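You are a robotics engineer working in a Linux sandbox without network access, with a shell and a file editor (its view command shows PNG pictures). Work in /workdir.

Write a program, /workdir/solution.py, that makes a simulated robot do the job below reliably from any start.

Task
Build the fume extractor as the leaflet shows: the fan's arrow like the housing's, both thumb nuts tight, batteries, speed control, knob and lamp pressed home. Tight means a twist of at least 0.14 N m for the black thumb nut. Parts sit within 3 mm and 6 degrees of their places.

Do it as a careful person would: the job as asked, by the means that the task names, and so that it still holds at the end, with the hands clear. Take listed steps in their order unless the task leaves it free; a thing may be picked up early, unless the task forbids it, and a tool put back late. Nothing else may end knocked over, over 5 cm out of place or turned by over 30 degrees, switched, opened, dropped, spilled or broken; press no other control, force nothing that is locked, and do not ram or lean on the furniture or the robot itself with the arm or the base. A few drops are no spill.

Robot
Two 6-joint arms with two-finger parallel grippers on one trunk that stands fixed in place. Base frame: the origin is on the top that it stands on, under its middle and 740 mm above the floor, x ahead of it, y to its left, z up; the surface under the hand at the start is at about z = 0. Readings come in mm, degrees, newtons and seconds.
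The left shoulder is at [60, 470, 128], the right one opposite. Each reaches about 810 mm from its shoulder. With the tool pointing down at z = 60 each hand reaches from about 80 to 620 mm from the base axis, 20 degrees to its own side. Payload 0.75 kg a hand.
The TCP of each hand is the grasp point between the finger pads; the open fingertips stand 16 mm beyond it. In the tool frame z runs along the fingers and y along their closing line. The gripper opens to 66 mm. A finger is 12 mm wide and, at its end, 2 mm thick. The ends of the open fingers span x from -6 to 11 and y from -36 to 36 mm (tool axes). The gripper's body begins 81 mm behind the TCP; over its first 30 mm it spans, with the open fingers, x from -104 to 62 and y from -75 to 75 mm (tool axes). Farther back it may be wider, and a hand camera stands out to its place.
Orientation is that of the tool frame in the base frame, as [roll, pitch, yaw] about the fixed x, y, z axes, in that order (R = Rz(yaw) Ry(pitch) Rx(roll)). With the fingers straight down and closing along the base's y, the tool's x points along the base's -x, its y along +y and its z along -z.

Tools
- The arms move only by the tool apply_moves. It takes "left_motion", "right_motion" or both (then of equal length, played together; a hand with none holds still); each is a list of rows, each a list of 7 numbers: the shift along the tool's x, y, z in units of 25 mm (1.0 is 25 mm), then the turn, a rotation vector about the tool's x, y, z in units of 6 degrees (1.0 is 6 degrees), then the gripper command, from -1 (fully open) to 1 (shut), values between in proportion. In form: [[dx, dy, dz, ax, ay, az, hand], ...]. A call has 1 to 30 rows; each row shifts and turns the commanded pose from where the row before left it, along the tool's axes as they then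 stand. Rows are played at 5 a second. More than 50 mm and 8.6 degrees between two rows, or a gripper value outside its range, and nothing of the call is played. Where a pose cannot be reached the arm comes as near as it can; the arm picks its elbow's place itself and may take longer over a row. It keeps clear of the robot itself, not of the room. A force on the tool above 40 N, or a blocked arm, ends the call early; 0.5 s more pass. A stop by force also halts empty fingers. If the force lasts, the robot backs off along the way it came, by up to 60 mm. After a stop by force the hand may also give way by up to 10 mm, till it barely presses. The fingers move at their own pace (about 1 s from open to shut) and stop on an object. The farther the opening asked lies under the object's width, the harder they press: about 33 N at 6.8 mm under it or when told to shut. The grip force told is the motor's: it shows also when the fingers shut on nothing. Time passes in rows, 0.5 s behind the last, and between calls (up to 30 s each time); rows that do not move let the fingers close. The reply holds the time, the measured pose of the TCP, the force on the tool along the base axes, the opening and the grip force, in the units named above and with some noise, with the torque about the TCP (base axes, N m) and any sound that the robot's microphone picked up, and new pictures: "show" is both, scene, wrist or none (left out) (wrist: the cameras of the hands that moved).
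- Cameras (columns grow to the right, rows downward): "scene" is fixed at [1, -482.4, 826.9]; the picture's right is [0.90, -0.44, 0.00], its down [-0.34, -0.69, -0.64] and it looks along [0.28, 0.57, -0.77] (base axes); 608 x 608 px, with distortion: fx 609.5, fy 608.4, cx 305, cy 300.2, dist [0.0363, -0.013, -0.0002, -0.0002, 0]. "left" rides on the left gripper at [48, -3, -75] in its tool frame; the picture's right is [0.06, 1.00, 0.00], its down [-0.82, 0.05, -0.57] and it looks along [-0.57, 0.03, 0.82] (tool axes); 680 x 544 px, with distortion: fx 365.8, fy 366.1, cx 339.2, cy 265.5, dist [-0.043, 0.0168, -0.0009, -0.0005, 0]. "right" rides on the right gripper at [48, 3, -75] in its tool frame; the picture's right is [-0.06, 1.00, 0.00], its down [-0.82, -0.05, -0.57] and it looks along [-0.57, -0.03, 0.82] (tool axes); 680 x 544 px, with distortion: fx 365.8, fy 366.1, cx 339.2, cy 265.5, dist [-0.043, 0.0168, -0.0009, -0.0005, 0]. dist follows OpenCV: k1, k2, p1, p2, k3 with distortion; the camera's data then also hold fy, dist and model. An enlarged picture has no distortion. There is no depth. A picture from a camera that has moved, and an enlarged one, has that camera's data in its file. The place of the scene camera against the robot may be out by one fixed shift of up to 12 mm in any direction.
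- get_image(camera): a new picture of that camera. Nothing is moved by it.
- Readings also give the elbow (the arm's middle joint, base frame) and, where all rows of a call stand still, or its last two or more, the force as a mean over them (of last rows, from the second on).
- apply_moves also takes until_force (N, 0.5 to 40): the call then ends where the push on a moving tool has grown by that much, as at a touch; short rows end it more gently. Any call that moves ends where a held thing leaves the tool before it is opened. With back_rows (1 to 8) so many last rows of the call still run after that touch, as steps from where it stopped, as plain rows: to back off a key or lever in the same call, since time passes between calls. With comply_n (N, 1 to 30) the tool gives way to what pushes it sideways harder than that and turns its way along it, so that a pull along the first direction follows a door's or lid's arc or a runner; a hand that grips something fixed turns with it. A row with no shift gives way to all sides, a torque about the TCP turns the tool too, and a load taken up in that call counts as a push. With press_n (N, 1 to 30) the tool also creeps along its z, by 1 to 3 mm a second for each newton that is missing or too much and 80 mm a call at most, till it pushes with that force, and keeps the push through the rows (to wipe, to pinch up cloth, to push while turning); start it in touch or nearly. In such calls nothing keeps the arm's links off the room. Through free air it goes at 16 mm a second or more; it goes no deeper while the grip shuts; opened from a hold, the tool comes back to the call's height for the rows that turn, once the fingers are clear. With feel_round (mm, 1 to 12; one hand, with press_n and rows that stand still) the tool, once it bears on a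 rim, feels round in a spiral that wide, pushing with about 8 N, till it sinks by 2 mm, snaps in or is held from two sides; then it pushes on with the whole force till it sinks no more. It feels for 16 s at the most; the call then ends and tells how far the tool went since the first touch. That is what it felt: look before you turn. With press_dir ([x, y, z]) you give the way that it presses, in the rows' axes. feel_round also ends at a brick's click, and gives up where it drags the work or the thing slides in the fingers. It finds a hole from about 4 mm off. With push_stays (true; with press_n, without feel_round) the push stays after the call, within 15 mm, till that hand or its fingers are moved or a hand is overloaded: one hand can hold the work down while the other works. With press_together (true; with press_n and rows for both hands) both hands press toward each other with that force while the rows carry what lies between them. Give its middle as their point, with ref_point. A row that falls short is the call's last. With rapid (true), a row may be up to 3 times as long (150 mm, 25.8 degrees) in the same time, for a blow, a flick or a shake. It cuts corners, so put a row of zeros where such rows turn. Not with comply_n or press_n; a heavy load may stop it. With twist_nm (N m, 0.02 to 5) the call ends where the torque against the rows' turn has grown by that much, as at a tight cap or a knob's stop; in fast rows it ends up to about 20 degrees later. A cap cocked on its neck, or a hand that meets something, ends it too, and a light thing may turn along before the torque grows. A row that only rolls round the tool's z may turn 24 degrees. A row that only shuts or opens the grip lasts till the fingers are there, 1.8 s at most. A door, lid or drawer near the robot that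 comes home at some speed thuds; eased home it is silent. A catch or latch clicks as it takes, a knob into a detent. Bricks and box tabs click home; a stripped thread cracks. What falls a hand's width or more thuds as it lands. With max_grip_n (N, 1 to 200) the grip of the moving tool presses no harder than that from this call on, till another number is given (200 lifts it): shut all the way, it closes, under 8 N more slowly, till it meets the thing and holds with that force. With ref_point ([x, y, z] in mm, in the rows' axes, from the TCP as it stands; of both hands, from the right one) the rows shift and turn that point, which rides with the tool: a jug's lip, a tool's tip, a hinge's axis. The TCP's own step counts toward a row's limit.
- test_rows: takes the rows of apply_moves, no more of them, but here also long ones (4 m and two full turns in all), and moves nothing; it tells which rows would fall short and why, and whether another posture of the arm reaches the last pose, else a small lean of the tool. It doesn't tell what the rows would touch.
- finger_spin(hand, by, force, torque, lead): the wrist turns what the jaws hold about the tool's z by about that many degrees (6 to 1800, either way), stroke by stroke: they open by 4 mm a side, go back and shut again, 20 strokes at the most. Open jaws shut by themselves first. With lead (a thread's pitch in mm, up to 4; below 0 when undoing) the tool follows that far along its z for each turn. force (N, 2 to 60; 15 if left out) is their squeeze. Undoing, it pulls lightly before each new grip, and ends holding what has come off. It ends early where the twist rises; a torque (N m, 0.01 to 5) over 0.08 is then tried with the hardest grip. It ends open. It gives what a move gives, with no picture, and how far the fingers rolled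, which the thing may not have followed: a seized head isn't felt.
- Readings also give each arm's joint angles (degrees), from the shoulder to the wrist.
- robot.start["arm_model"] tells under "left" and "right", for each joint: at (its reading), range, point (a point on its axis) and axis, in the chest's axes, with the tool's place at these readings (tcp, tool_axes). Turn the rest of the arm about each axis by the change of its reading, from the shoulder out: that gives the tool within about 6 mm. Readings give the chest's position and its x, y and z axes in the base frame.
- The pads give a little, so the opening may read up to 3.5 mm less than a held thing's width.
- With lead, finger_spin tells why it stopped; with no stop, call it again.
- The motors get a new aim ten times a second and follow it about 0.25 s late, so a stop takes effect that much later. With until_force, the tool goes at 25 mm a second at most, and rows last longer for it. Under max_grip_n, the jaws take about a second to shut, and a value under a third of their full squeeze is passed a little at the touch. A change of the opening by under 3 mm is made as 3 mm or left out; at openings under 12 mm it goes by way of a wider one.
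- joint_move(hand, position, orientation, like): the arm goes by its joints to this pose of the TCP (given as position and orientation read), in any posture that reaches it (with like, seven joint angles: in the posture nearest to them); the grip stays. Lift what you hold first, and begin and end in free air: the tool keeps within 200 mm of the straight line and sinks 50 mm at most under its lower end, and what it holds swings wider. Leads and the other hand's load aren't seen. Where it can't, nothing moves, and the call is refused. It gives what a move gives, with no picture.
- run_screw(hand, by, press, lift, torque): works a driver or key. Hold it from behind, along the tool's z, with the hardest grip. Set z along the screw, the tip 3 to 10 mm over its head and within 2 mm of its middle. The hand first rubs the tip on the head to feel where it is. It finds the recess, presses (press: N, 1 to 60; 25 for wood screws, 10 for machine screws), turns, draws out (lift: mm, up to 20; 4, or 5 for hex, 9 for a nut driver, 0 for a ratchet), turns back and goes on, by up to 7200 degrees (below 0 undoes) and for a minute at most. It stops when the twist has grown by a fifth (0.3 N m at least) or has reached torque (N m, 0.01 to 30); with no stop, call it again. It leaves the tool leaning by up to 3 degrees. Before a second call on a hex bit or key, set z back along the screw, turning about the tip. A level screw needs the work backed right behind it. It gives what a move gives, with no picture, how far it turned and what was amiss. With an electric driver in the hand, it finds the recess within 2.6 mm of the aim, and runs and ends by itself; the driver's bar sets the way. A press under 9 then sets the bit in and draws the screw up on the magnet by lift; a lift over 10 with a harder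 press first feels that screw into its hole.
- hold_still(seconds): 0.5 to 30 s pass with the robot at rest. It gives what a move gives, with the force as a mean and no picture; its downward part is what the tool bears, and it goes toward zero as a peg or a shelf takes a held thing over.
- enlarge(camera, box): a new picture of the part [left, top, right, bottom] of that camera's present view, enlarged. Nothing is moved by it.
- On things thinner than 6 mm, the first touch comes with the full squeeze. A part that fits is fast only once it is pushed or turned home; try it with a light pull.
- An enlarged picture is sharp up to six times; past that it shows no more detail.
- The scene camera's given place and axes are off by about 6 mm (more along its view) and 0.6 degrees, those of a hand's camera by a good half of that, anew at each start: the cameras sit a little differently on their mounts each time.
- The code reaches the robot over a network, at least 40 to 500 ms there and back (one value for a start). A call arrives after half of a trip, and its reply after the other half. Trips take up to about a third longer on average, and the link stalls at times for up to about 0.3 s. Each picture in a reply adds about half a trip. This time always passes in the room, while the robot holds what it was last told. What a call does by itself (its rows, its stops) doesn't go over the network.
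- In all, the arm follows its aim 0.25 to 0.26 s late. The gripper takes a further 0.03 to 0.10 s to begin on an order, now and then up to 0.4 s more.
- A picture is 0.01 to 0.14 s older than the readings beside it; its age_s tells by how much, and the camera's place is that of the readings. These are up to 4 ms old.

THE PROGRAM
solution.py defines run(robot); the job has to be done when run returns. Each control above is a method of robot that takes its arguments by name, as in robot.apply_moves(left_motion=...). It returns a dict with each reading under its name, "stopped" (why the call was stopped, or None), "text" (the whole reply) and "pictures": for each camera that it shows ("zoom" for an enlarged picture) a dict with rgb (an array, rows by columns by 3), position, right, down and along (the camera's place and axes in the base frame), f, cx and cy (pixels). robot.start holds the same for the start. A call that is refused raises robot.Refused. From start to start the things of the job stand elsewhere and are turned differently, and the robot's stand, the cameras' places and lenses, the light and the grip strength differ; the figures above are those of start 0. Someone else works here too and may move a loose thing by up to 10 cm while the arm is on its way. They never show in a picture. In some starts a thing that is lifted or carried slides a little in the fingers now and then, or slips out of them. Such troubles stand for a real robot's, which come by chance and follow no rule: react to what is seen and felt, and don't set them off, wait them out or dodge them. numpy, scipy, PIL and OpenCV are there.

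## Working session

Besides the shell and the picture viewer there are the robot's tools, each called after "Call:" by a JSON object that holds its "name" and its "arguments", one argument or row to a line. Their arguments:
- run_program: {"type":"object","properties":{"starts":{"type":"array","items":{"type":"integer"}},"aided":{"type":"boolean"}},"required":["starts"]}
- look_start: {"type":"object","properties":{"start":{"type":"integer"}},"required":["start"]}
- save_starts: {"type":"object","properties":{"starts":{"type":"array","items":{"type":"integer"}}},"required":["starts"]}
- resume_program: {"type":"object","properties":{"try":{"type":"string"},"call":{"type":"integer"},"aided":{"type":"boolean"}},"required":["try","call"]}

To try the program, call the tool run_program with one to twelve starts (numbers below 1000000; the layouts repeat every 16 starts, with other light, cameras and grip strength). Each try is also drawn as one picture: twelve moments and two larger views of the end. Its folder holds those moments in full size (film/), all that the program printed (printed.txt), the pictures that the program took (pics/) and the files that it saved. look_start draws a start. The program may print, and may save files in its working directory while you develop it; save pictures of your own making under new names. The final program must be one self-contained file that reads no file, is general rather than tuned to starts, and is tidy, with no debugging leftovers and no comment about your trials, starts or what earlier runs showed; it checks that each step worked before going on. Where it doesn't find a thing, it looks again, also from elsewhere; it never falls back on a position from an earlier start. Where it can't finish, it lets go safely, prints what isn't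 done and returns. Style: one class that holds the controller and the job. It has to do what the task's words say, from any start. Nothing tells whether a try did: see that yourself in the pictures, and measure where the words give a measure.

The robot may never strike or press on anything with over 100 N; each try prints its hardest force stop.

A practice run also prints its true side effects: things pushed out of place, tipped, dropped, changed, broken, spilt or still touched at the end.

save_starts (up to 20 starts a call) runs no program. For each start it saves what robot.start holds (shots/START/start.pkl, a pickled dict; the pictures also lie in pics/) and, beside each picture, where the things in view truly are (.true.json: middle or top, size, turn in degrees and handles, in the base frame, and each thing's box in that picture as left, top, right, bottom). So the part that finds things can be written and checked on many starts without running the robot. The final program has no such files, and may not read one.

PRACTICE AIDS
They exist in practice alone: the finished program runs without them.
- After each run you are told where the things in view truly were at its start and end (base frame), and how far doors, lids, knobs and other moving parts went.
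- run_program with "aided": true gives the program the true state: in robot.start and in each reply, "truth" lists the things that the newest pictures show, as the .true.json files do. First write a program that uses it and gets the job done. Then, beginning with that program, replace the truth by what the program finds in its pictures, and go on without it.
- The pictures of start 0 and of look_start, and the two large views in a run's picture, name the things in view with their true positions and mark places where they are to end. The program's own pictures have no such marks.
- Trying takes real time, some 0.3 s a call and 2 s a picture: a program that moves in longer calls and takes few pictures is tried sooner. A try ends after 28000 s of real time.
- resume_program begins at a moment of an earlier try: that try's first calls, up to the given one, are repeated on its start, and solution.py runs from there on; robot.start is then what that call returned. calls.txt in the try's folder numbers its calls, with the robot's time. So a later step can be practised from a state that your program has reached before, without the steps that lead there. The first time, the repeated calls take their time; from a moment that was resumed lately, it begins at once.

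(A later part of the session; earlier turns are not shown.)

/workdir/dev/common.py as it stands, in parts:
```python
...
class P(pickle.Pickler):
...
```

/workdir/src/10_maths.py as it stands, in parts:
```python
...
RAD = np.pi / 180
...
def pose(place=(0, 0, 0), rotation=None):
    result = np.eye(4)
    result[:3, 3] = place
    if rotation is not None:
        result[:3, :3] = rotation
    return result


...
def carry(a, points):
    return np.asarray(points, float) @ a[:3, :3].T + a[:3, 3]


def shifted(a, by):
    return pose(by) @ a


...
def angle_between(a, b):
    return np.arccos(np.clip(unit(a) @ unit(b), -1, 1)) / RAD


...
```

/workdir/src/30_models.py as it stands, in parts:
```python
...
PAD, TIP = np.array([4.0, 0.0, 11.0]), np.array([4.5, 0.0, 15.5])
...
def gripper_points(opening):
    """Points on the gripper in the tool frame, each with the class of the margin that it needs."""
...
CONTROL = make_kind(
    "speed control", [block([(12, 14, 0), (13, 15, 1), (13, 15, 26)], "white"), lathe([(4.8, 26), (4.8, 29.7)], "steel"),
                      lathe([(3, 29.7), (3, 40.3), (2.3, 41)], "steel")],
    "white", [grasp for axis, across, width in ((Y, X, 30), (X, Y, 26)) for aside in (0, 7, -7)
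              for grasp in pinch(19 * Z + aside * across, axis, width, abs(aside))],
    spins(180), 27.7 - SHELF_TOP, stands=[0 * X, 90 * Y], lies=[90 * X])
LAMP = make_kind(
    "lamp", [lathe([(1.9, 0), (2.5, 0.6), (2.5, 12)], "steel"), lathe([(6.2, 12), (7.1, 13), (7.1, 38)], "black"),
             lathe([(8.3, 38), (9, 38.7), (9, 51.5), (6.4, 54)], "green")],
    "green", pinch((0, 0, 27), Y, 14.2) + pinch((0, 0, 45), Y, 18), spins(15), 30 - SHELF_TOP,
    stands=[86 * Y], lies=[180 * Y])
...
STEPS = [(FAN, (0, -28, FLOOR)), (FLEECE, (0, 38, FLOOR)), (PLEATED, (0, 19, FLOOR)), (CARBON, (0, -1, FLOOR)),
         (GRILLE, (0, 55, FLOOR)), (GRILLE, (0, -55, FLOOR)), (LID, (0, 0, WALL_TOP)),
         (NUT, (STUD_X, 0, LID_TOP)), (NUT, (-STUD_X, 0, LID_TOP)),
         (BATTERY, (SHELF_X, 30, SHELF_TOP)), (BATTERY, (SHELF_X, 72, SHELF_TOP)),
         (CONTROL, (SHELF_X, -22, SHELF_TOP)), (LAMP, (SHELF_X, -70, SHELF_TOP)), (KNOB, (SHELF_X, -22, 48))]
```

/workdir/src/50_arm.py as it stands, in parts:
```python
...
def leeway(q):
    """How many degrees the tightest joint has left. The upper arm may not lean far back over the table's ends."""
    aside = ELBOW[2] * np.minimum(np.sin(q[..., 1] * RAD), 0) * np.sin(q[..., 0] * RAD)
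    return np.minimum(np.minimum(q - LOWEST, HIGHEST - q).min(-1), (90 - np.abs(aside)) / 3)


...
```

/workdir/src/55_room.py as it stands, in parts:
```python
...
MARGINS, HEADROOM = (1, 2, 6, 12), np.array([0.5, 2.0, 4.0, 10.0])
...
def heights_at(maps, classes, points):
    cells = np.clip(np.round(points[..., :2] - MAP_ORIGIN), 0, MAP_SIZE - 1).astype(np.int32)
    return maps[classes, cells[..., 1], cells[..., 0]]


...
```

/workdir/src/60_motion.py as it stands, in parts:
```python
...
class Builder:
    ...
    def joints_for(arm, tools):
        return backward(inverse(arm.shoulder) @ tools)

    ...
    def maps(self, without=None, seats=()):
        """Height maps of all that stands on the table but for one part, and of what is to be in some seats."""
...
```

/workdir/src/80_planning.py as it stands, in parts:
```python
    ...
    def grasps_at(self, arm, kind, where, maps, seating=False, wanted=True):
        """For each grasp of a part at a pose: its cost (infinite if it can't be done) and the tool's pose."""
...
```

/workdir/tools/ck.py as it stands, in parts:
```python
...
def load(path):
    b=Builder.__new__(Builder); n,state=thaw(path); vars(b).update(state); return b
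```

```bash
cd /workdir; cat tools/dry.py tools/ed.py tools/build.py tools/ck.py; cat runs/014_start3/printed.txt | head -40
```

```text
exec(open('/workdir/tools/plantest.py').read().split("if __name__=='__main__':\n  for s")[0])
class Dry(Builder):
    def regain_aim(s,arm): pass
    def joints(s,arm): return arm.q
    def follow(s,arm,path,still=1,learn=True,press=None,**o):
        jump=np.abs(np.diff(np.vstack([arm.q,path]),axis=0)).max()
        if jump>20: print(' JUMP',round(jump),end='')
        if leeway(path).min()<-3: print(' LEE',leeway(path).min().round(),sys._getframe(1).f_code.co_name,end='')
        arm.q=path[-1];arm.width=arm.held.width if arm.held else arm.opening;s.rows+=len(path)+still+2.5;return dict(stopped=None)
    def set_opening(s,arm,o,**k): arm.opening=o;arm.width=o if o else s.w
    def look(s,arm): pass
    def sight_part(s,arm,part,r): return part.pose
    def sight_load(s,arm): return 1
    def examine(s,part,count=2): return True
def dry(s):
    b=builder(s);b.__class__=Dry;b.rows=0;b.heard=[]
    b.furniture+=[box(-560, 400, y + 118 * np.sign(y), 720 * np.sign(y), 0, 900, "white") for y in (arm.shoulder[1, 3] for arm in b.arms)]
    for arm in b.arms: arm.q=PARK.copy();arm.held=None;arm.width=arm.opening=66.
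    return b
tl=lambda t:round(angle_between(t[:3,2],-Z))
def go(b,m):
    b.w=m.width;print(f' {m.arm.side[0]}w{m.width:.0f} {tl(m.pick)}>{tl(m.goal@inverse(m.part.pose)@m.pick)}',end='');b.pick(m)
    if not m.seating: return b.put_down(m.arm,m.goal)
    g=b.bring(m.arm,m.goal,m.part.kind.entry+16);b.enter(m.arm,g);b.lower(m.arm,g);b.release(m.arm)
if __name__=='__main__':
  for s in map(int,sys.argv[1:]):
    b=dry(s);print('==',s,end=' ');t0=time.time()
    for i,p in enumerate(b.parts):
        if i>6 and p.pose is not None and not b.within_grasp(p,b.maps(p,STEPS[:i])):
            m=b.plan(p,i,aside=True);print('ASIDE',p.kind.name,carry(p.pose,p.kind.middle).round(),end='');m and go(b,m);print(' |',end=' ')
    for step,(kind,seat) in enumerate(STEPS):
        ps=[p for p in b.parts if p.kind is kind and not p.fitted and p.pose is not None]
        if not ps: print(kind.name,'none');continue
        p=ps[0]
        try:
            while kind is FAN and abs(p.pose[2,1])>.9: print('stand',carry(p.pose,FAN.middle).round(),end=' ');b.stand_up(p)
            print(kind.name.split()[0][:4],end=':')
            for i in range(5):
                ms=[m for m in (b.plan(p,step) for p in ps) if m]
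                if not ms: raise Trouble('NO PLAN')
                m=min(ms,key=lambda m:m.cost);p=m.part;go(b,m)
                if m.seating: break
        except Trouble as e:
            print(' TROUBLE',e,end='');p.pose=pose(seat)
            for arm in b.arms: arm.held=None;arm.q=PARK.copy()
        p.fitted=True;print(' |',end=' ')
    print(round(time.time()-t0),'s',round(b.rows/5),'sim')
import re
def sub(f,a,b,n=1):
    f='/workdir/'+f;s=open(f).read(); assert a in s,(f,a); open(f,'w').write(s.replace(a,b,n))
def method(f,name,text):
    """replaces a whole method or function"""
    f='/workdir/'+f;s=open(f).read()
    m=re.search(r'^( *)(@staticmethod\n *)?def '+name+r'\(',s,re.M);assert m,(f,name)
    ind=m.group(1);rest=s[m.end():]
    e=re.search(r'\n\n+(?= {0,%d}\S)'%len(ind),rest)
    end=m.end()+(e.start() if e else len(rest.rstrip()))
    tail=s[end:]
    open(f,'w').write(s[:m.start()]+text.strip('\n')+tail if text.strip() else s[:m.start()]+tail.lstrip('\n'))
import glob,sys
def source(last='99',extra=''):
    return ''.join(open(f).read() for f in sorted(glob.glob('/workdir/src/[0-9]*.py')) if f.split('/')[-1][:2]<=last)+extra
if __name__=='__main__':
    open('/workdir/solution.py','w').write(source('99',''.join(open(f).read() for f in sys.argv[1:])))
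exec(open('/workdir/tools/lib.py').read())
exec(open('/workdir/dev/common.py').read())
def load(path):
    b=Builder.__new__(Builder); n,state=thaw(path); vars(b).update(state); return b
```

```bash
cd /workdir; cat tools/plantest.py | head -30; tail -5 runs/014_start6/notes.txt; ls runs/014_start6/*.pkl; cat > /tmp/np.py <<'E'
exec(open('/workdir/tools/ck.py').read())
import glob
f=sorted(glob.glob('/workdir/runs/014_start6/ck*.pkl'),key=lambda s:int(s.split('ck')[-1][:-4]))[-1]
b=load(f); p=[p for p in b.parts if p.kind is CONTROL][0]
print(p.pose)
for q in b.parts: print(q.kind.name, q.pose is not None and carry(q.pose,q.kind.middle))
now=b.maps(p)
for arm in b.arms:
    c,t=b.grasps_at(arm,CONTROL,p.pose,now); print(arm.side,'pick',np.isfinite(c).sum(),c.min())
    c2,t=b.grasps_at(arm,CONTROL,pose(STEPS[11][1]),now,True); print(arm.side,'seat',np.isfinite(c2).sum(),c2.min(), len(c2))
E
python3 /tmp/np.py
```

```text
exec(open('/workdir/tools/findtest.py').read().split("if __name__")[0])
def builder(s):
    views,arms=load(s);b=Builder.__new__(Builder);b.random=np.random.default_rng(0);b.arms=arms;b.views=views;b.cached_maps=(None,None);b.parts=[]
    site=inverse(arms[0].shoulder@inverse(arms[0].base))
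    stands = [(inverse(site)[:3, 3], 60, 700)] + [(arm.shoulder[:3, 3], 110, 190) for arm in arms]
    b.furniture = [lathe([(radius, 0), (radius, top)], "black", *place[:2]) for place, radius, top in stands]
    b.furniture += [box(205 + 15 * i, 400, -330, 330, 0, 30 * (i + 1), "white") for i in range(10)]+[box(-100, 200, -640, BOARD.y0 - 30, 0, 90, "blue")]
    f=f'/tmp/parts{s}.pkl'
    if not os.path.exists(f):
        b.examine=lambda part:True;b.inventory();b.read_arrow=None
        p=b.parts[0];p.pose=arrow_turn(p.views,FAN,p.pose,b.bodies(p))[0]
        pickle.dump([p.pose for p in b.parts],open(f,'wb'))
    b.parts=[Record(kind=k,pose=p,fitted=False,views=[]) for (k,_),p in zip(STEPS,pickle.load(open(f,'rb')))]
    return b
if __name__=='__main__':
  for s in map(int,sys.argv[1:]):
    b=builder(s);print('==',s,end=' ');t0=time.time()
    tl=lambda t:round(angle_between(t[:3,2],-Z))
    def say(m): print(f' {m.arm.side[0]}w{m.width:.0f} {tl(m.pick)}>{tl(m.goal@m.grasp)}',end='');m.part.pose=m.goal
    for step,(kind,seat) in enumerate(STEPS):
        for i,p in enumerate(b.parts):
            if step in (0,6) and i>6 and p.pose is not None and not b.within_grasp(p,b.maps(p,STEPS[:i])):
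                m=b.plan(p,i,aside=True);print('ASIDE',p.kind.name,carry(p.pose,p.kind.middle).round(),end='');m and say(m);print(' |',end=' ')
        ps=[p for p in b.parts if p.kind is kind and not p.fitted and p.pose is not None]
        if not ps: print(kind.name,'none');continue
        ms=[b.plan(p,step) for p in ps];ms=[m for m in ms if m]
        if not ms: print(kind.name,'NO PLAN',end=' | ');ps[0].pose=pose(seat);ps[0].fitted=True;continue
        m=min(ms,key=lambda m:m.cost);p=m.part
        if 0<step<7 and m.cost<20: p.pose=m.goal;p.fitted=True;continue
        print(kind.name.split()[0][:4],round(m.cost),end=':')
[171 396s] look l 0.85 [-0.09  0.48  0.17  0.01 -0.05  0.1 ]
[173 400s] look l 0.76 [ 0.02  0.06 -0.17  0.05 -0.04  0.  ]
[173 400s] GAUGE after 30 0.1715457304553425
[173 400s] CHECKPOINT battery
[173 400s] TROUBLE no plan
runs/014_start6/ck104.pkl
runs/014_start6/ck142.pkl
runs/014_start6/ck173.pkl
runs/014_start6/ck36.pkl
runs/014_start6/ck74.pkl
runs/014_start6/log.pkl
[[   0.27    0.7    -0.66 -139.22]
 [  -0.01   -0.68   -0.73 -229.36]
 [  -0.96    0.21   -0.17   20.31]
 [   0.      0.      0.      1.  ]]
fan [-164.04  175.59   40.02]
fleece filter [-54.89 309.96  58.53]
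pleated filter [-55.19 261.86  58.6 ]
carbon filter [-55.03 210.22  58.37]
grille [-55.33 355.19  58.78]
grille [ 59.41 355.07  58.85]
lid [ 69.77 234.87  29.99]
thumb nut [ -40.97 -209.99   14.06]
thumb nut [  28.9  -304.04   14.06]
battery [-77.86  71.12  53.16]
battery [-78.11  29.35  52.88]
speed control [-152.68 -244.42   16.78]
lamp [-178.68 -158.2     8.16]
knob [ 126.81 -195.86   16.02]
left pick 4 56.4355708033816
left seat 0 inf 576
right pick 102 16.4993112540153
right seat 0 inf 576
```

```bash
cd /workdir; cat >> /tmp/np.py <<'E'
def best(kind,seat,maps,gap=4):
    lies=seat@kind.twins; out=[]
    for l in lies[:2]:
      for t,w in zip(kind.tools,kind.widths):
        T=l@t
        if abs(T[2,1])<.42 and T[2,2]<-np.cos(66*RAD):
            pts,cl=gripper_points(w+gap); P=carry(T,pts); c=P[:,2]-heights_at(maps,cl,P)-HEADROOM[cl]
            lee=[min(leeway(b.joints_for(a,T)),leeway(b.joints_for(a,shifted(T,Z*15)))) for a in b.arms]
            out.append((c.min(),w,round(angle_between(T[:3,2],-Z)),T[:3,2].round(2),carry(T,PAD).round(),pts[c.argmin()].round(),P[c.argmin()].round(),np.round(lee)))
    out.sort(key=lambda o:-o[0])
    for o in out[:14]: print(*o)
seat=pose(STEPS[11][1])
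best(CONTROL,seat,now)
print('nominal'); b.parts=[]; best(CONTROL,seat,b.maps(None,STEPS[:11]))
print('lamp'); best(LAMP,pose(STEPS[12][1]),b.maps(None,STEPS[:12]),8)
E
python3 /tmp/np.py | tail -45
```

```text
right seat 0 inf 576
-0.6596939547550846 30 41 [ 0.66  0.   -0.76] [-85. -22.  37.] [-22.  40. -36.] [-96.  18.  90.] [30. 30.]
-3.5940792765259175 30 30 [ 0.5   0.   -0.87] [-85. -22.  37.] [-14.  40. -36.] [-93.  18.  87.] [30. 30.]
-4.17155485596237 30 33 [ 0.55  0.   -0.83] [-85. -22.  37.] [-14.  40. -36.] [-96.  18.  86.] [30. 30.]
-4.448268765262085 30 27 [ 0.45 -0.   -0.89] [-85. -22.  37.] [ 19. -40. -36.] [-93.  18.  86.] [30. 30.]
-4.994079276525923 30 30 [ 0.5  -0.   -0.87] [-85. -22.  37.] [ 19. -40. -36.] [-96.  18.  85.] [30. 30.]
-5.073712824351247 30 38 [ 0.61  0.   -0.79] [-85. -22.  37.] [-14.  40. -36.] [-99.  18.  85.] [30. 30.]
-5.855384526566041 30 34 [ 0.56 -0.   -0.83] [-85. -22.  37.] [ 19. -40. -36.] [-99.  18.  84.] [30. 30.]
-6.034568834518652 30 41 [ 0.66  0.   -0.76] [-78. -22.  37.] [-14.  40. -36.] [-95.  18.  84.] [30. 30.]
-6.10117427565919 30 23 [ 0.38  0.   -0.92] [-85. -22.  37.] [ -6.  40. -36.] [-94.  18.  84.] [30. 30.]
-6.197273254394531 30 0 [ 0.  0. -1.] [-85. -22.  37.] [-22.  40. -36.] [-59.  18.  84.] [30. 30.]
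-6.197273254394531 30 0 [-0.  0. -1.] [-78. -22.  37.] [-14. -40. -36.] [-96.  18.  84.] [30. 30.]
-6.197273254394531 30 0 [-0.  0. -1.] [-85. -22.  37.] [ -6. -40. -36.] [-95.  18.  84.] [30. 30.]
-6.550943044343583 30 19 [ 0.33 -0.   -0.95] [-85. -22.  37.] [ 11. -40. -36.] [-94.  18.  84.] [30. 30.]
-6.692580245223041 30 3 [ 0.06  0.   -1.  ] [-85. -22.  37.] [ 11.  40. -36.] [-95.  18.  84.] [30. 30.]
nominal
2.2721022885104603 30 34 [ 0.56 -0.   -0.83] [-85. -22.  37.] [ -1. -16.  16.] [-87.  -6.  30.] [30. 30.]
0.11540414791480202 30 38 [ 0.61  0.   -0.79] [-85. -22.  37.] [-22.  40. -36.] [-93.  18.  90.] [30. 30.]
-0.4624207003605534 30 41 [ 0.66  0.   -0.76] [-85. -22.  37.] [-22.  40. -36.] [-96.  18.  90.] [30. 30.]
-3.3968060221313863 30 30 [ 0.5   0.   -0.87] [-85. -22.  37.] [-14.  40. -36.] [-93.  18.  87.] [30. 30.]
-3.9742816015678386 30 33 [ 0.55  0.   -0.83] [-85. -22.  37.] [-14.  40. -36.] [-96.  18.  86.] [30. 30.]
-4.250995510867554 30 27 [ 0.45 -0.   -0.89] [-85. -22.  37.] [ 19. -40. -36.] [-93.  18.  86.] [30. 30.]
-4.796806022131392 30 30 [ 0.5  -0.   -0.87] [-85. -22.  37.] [ 19. -40. -36.] [-96.  18.  85.] [30. 30.]
-4.876439569956716 30 38 [ 0.61  0.   -0.79] [-78. -22.  37.] [-14.  40. -36.] [-92.  18.  85.] [30. 30.]
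-5.378164918047588 30 18 [ 0.32  0.   -0.95] [-85. -22.  37.] [ -6.  40. -36.] [-91.  18.  85.] [30. 30.]
-5.65811127217151 30 34 [ 0.56 -0.   -0.83] [-78. -22.  37.] [ 19. -40. -36.] [-92.  18.  84.] [30. 30.]
-5.83729558012412 30 41 [ 0.66  0.   -0.76] [-78. -22.  37.] [-14.  40. -36.] [-95.  18.  84.] [30. 30.]
-5.841516657716653 30 15 [ 0.26 -0.   -0.97] [-85. -22.  37.] [ 11. -40. -36.] [-91.  18.  84.] [30. 30.]
-5.903901021264659 30 23 [ 0.38  0.   -0.92] [-85. -22.  37.] [ -6.  40. -36.] [-94.  18.  84.] [30. 30.]
-6.21935484632283 30 8 [ 0.13  0.   -0.99] [-85. -22.  37.] [  3.  40. -36.] [-90.  18.  84.] [30. 30.]
lamp
39.25534097049754 18.0 8 [ 0.13  0.   -0.99] [-78. -70.  63.] [ 10. -12.  16.] [-83. -82.  58.] [24. 30.]
38.61479296065133 18.0 19 [ 0.33 -0.   -0.95] [-78. -70.  63.] [ -1. -12.  16.] [-81. -58.  57.] [26. 30.]
38.61479296065133 18.0 19 [ 0.32  0.08 -0.95] [-78. -70.  63.] [ -1. -12.  16.] [-84. -59.  57.] [22. 30.]
38.60041951108407 18.0 15 [ 0.26  0.   -0.97] [-78. -70.  63.] [ 10. -12.  16.] [-83. -82.  57.] [25. 30.]
38.60041951108407 18.0 15 [ 0.25  0.07 -0.97] [-78. -70.  63.] [ 10. -12.  16.] [-79. -83.  57.] [22. 30.]
38.23989191355616 18.0 27 [ 0.45 -0.   -0.89] [-78. -70.  63.] [ -1. -12.  16.] [-80. -58.  57.] [27. 30.]
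38.23989191355616 18.0 27 [ 0.43  0.12 -0.89] [-78. -70.  63.] [ -1. -12.  16.] [-84. -59.  57.] [21. 30.]
38.046441509508675 18.0 23 [ 0.38  0.   -0.92] [-78. -70.  63.] [ 10. -12.  16.] [-82. -82.  57.] [27. 30.]
38.046441509508675 18.0 23 [ 0.37  0.1  -0.92] [-78. -70.  63.] [ 10. -12.  16.] [-78. -83.  57.] [22. 30.]
37.97210305144991 18.0 34 [ 0.56 -0.   -0.83] [-78. -70.  63.] [ -1. -12.  16.] [-80. -58.  56.] [27. 30.]
37.97210305144991 18.0 34 [ 0.54  0.14 -0.83] [-78. -70.  63.] [ -1. -12.  16.] [-83. -58.  56.] [19. 30.]
37.816008316008315 18.0 42 [ 0.66 -0.   -0.75] [-78. -70.  63.] [ -1. -12.  16.] [-79. -58.  56.] [26. 30.]
37.816008316008315 18.0 42 [ 0.64  0.17 -0.75] [-78. -70.  63.] [ -1. -12.  16.] [-82. -58.  56.] [18. 30.]
37.77427853143241 18.0 49 [ 0.73  0.2  -0.66] [-78. -70.  63.] [ -1. -12.  16.] [-81. -58.  56.] [15. 30.]
```

```bash
cd /workdir; grep -h "STOP" runs/01[2-4]*/notes.txt | cut -d']' -f2 | sort | uniq -c; grep -h "heard" runs/01[2-4]*/notes.txt | cut -d']' -f2 | sort | uniq -c; tail -22 runs/012_start0/notes.txt | cut -c1-250; grep -h "opening 0" runs/01[2-4]*/notes.txt | awk '{print $5}' | sort -n | tr '\n' ' '
```

```text
      1     STOP apply_moves stopped in row 4 (left hand): the held thing left the tool; the commanded pose is now the measured one
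      1     STOP apply_moves stopped in row 7 (left hand): the held thing left the tool; the commanded pose is now the measured one
      1     STOP apply_moves stopped in row 9 (left hand): the force on the tool passed its limit at 50 N (the readings are from after the stop); the commanded pose is now the measured one
     12     STOP finger_spin the arm has no room for the strokes
      1     STOP finger_spin the grip shut on nothing
      5     STOP finger_spin the jaws are shut, and hold nothing
      5     TEXT heard: snap
[184 362s] look l 0.78 [ 0.01  0.    0.17 -0.1  -0.03  0.03]
[184 362s]   load 0.78 change [ 1.13 -0.25 -0.88  0.75  0.12 -0.43] vs nominal [ 1.33 -0.25 -0.89  0.75 -0.03 -0.44] w 20.9
[186 366s] look l 0.78 [-0.3  -0.02 -0.1   0.06  0.08 -0.04]
[186 366s]   load 0.74 change [-0.06  0.1  -0.03  0.01  0.04  0.03] vs nominal [ 1.27 -0.15 -0.92  0.76  0.01 -0.41] w 20.9
[192 371s]   settle from [ 0.1   1.11  0.62 -0.23  0.05 -0.08] to [ 0.42  0.29 -0.37  0.09 -0.06  0.  ]
[193 374s]   push 2.0 miss [-0.4   0.32 -2.35  0.18  0.05 -0.11] F [  8.6 -13.6   2.7]
[194 377s]   push 5.0 miss [-0.15 -0.47  0.75 -0.29  0.01  0.39] F [ 2.1 -5.2 15. ]
[196 379s]   opening 38 37.7 moved [ 0. -0.  0.  0.  0.  0.]
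[198 382s] look l 0.77 [ 0.15  0.02  0.41 -0.03 -0.1   0.09]
[198 382s] VERIFY grille q0.29 s0.49 [ 1.47 -0.37 -1.41 -0.25 -1.17  0.31]
[198 382s] CHECKPOINT grille
[198 382s] PLAN grille left w 22 tilt 15 -> 15 seat cost 11
[200 387s] look l 0.76 [-0.02 -0.   -0.28 -0.    0.07 -0.05]
[200 387s]   part grille [-54.92 354.97  58.61] axis [0. 0. 1.]
[202 390s] look l 0.76 [-0.03  0.02 -0.14  0.02  0.08 -0.03]
[202 390s]   part grille [-54.82 354.93  58.5 ] axis [0. 0. 1.]
[202 390s]   settle from [-0.26 -0.72 -1.62 -0.21 -0.04  0.04] to [-0.26 -0.72 -1.62 -0.21 -0.04  0.04]
[206 395s]   settle from [ 1.19  1.04 -1.33 -0.06 -0.16 -0.01] to [ 0.9   0.38 -0.12  0.42  0.07 -0.27]
[207 397s]   opening 0 20.9 moved [ 0.12 -0.1   0.12 -0.1   0.1   0.08]
[209 400s]    STOP apply_moves stopped in row 4 (left hand): the held thing left the tool; the commanded pose is now the measured one
[209 400s]    TEXT stopped in row 4 (left hand): the held thing left the tool; the commanded pose is now the measured one
[209 400s] TROUBLE the arm was stopped on its way
13.2 13.2 13.2 13.8 15.3 19.0 19.0 19.6 20.1 20.1 20.4 20.7 20.7 20.7 20.7 20.8 20.8 20.8 20.9 20.9 20.9 20.9 20.9 24.1 24.1 24.1 24.1 24.1 24.1 28.9 28.9 28.9 37.2 37.4 37.4 37.4 37.4 
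```

```bash
cd /workdir; f=$(grep -l "row 7 (left hand): the held" runs/01[2-4]*/notes.txt); echo $f; grep -B8 -A3 "STOP.*row 7 (left" $f | cut -c1-220; python3 - <<'E'
import pickle,glob
for f in ['runs/012_start0/log.pkl']+glob.glob('runs/013*/log.pkl')+glob.glob('runs/012_start[237]/log.pkl'):
    L=pickle.load(open(f,'rb'))
    for i,(n,k,r) in enumerate(L):
        if r.get('stopped') and 'left the tool' in r['stopped']:
            print(f,i+1)
            for j in range(i-3,min(i+2,len(L))): print('  ',j+1,L[j][2]['clock'],L[j][2]['left_position'],L[j][2]['left_gripper_width'],len(L[j][1].get('left_motion',[])))
E
```

```text
runs/014_start3/notes.txt
[133 389s] SPIN [ 44.98   1.53 118.37] [-54.7   40.12  46.07   3.9   91.34 175.72] 20.5 [-0.6  3.7 -0.7]
[135 391s] look l 0.81 [-0.2   0.43  0.19 -0.02 -0.    0.03]
[135 391s] VERIFY thumb nut q0.60 s0.76 [-0.51  1.94  2.83  1.81  1.13  0.  ]
[136 419s]    STOP finger_spin the arm has no room for the strokes
[136 419s]    TEXT fingers rolled: 3.0 / strokes: 3 / stopped: the arm has no room for the strokes
[136 419s] SPIN [ 44.99   1.54 118.97] [-55.02  40.14  45.97   4.69  91.45 175.93] 20.6 [  9.3 -11.8   5.8]
[138 422s] look l 0.80 [-0.13  0.44  0.28  0.   -0.08 -0.06]
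[138 422s] VERIFY thumb nut q0.61 s0.77 [-0.39  1.86  2.83  1.98  1.18 -0.01]
[139 424s]    STOP apply_moves stopped in row 7 (left hand): the held thing left the tool; the commanded pose is now the measured one
[139 424s]    TEXT stopped in row 7 (left hand): the held thing left the tool; the commanded pose is now the measured one
[141 426s] look l 0.96 [-0.28  0.92  0.01  0.25  0.06  0.05]
[143 430s] look l 0.75 [-0.59 -0.28  0.   -0.13  0.03  0.06]
runs/012_start0/log.pkl 209
   206 395.4 [278.8, 378.2, 110.2] 43.8 1
   207 396.7 [278.9, 378.1, 110.3] 20.9 1
   208 398.4 [278.3, 378.1, 131.6] 20.9 5
   209 400.5 [342.0, 318.1, 191.2] 0.0 17
```

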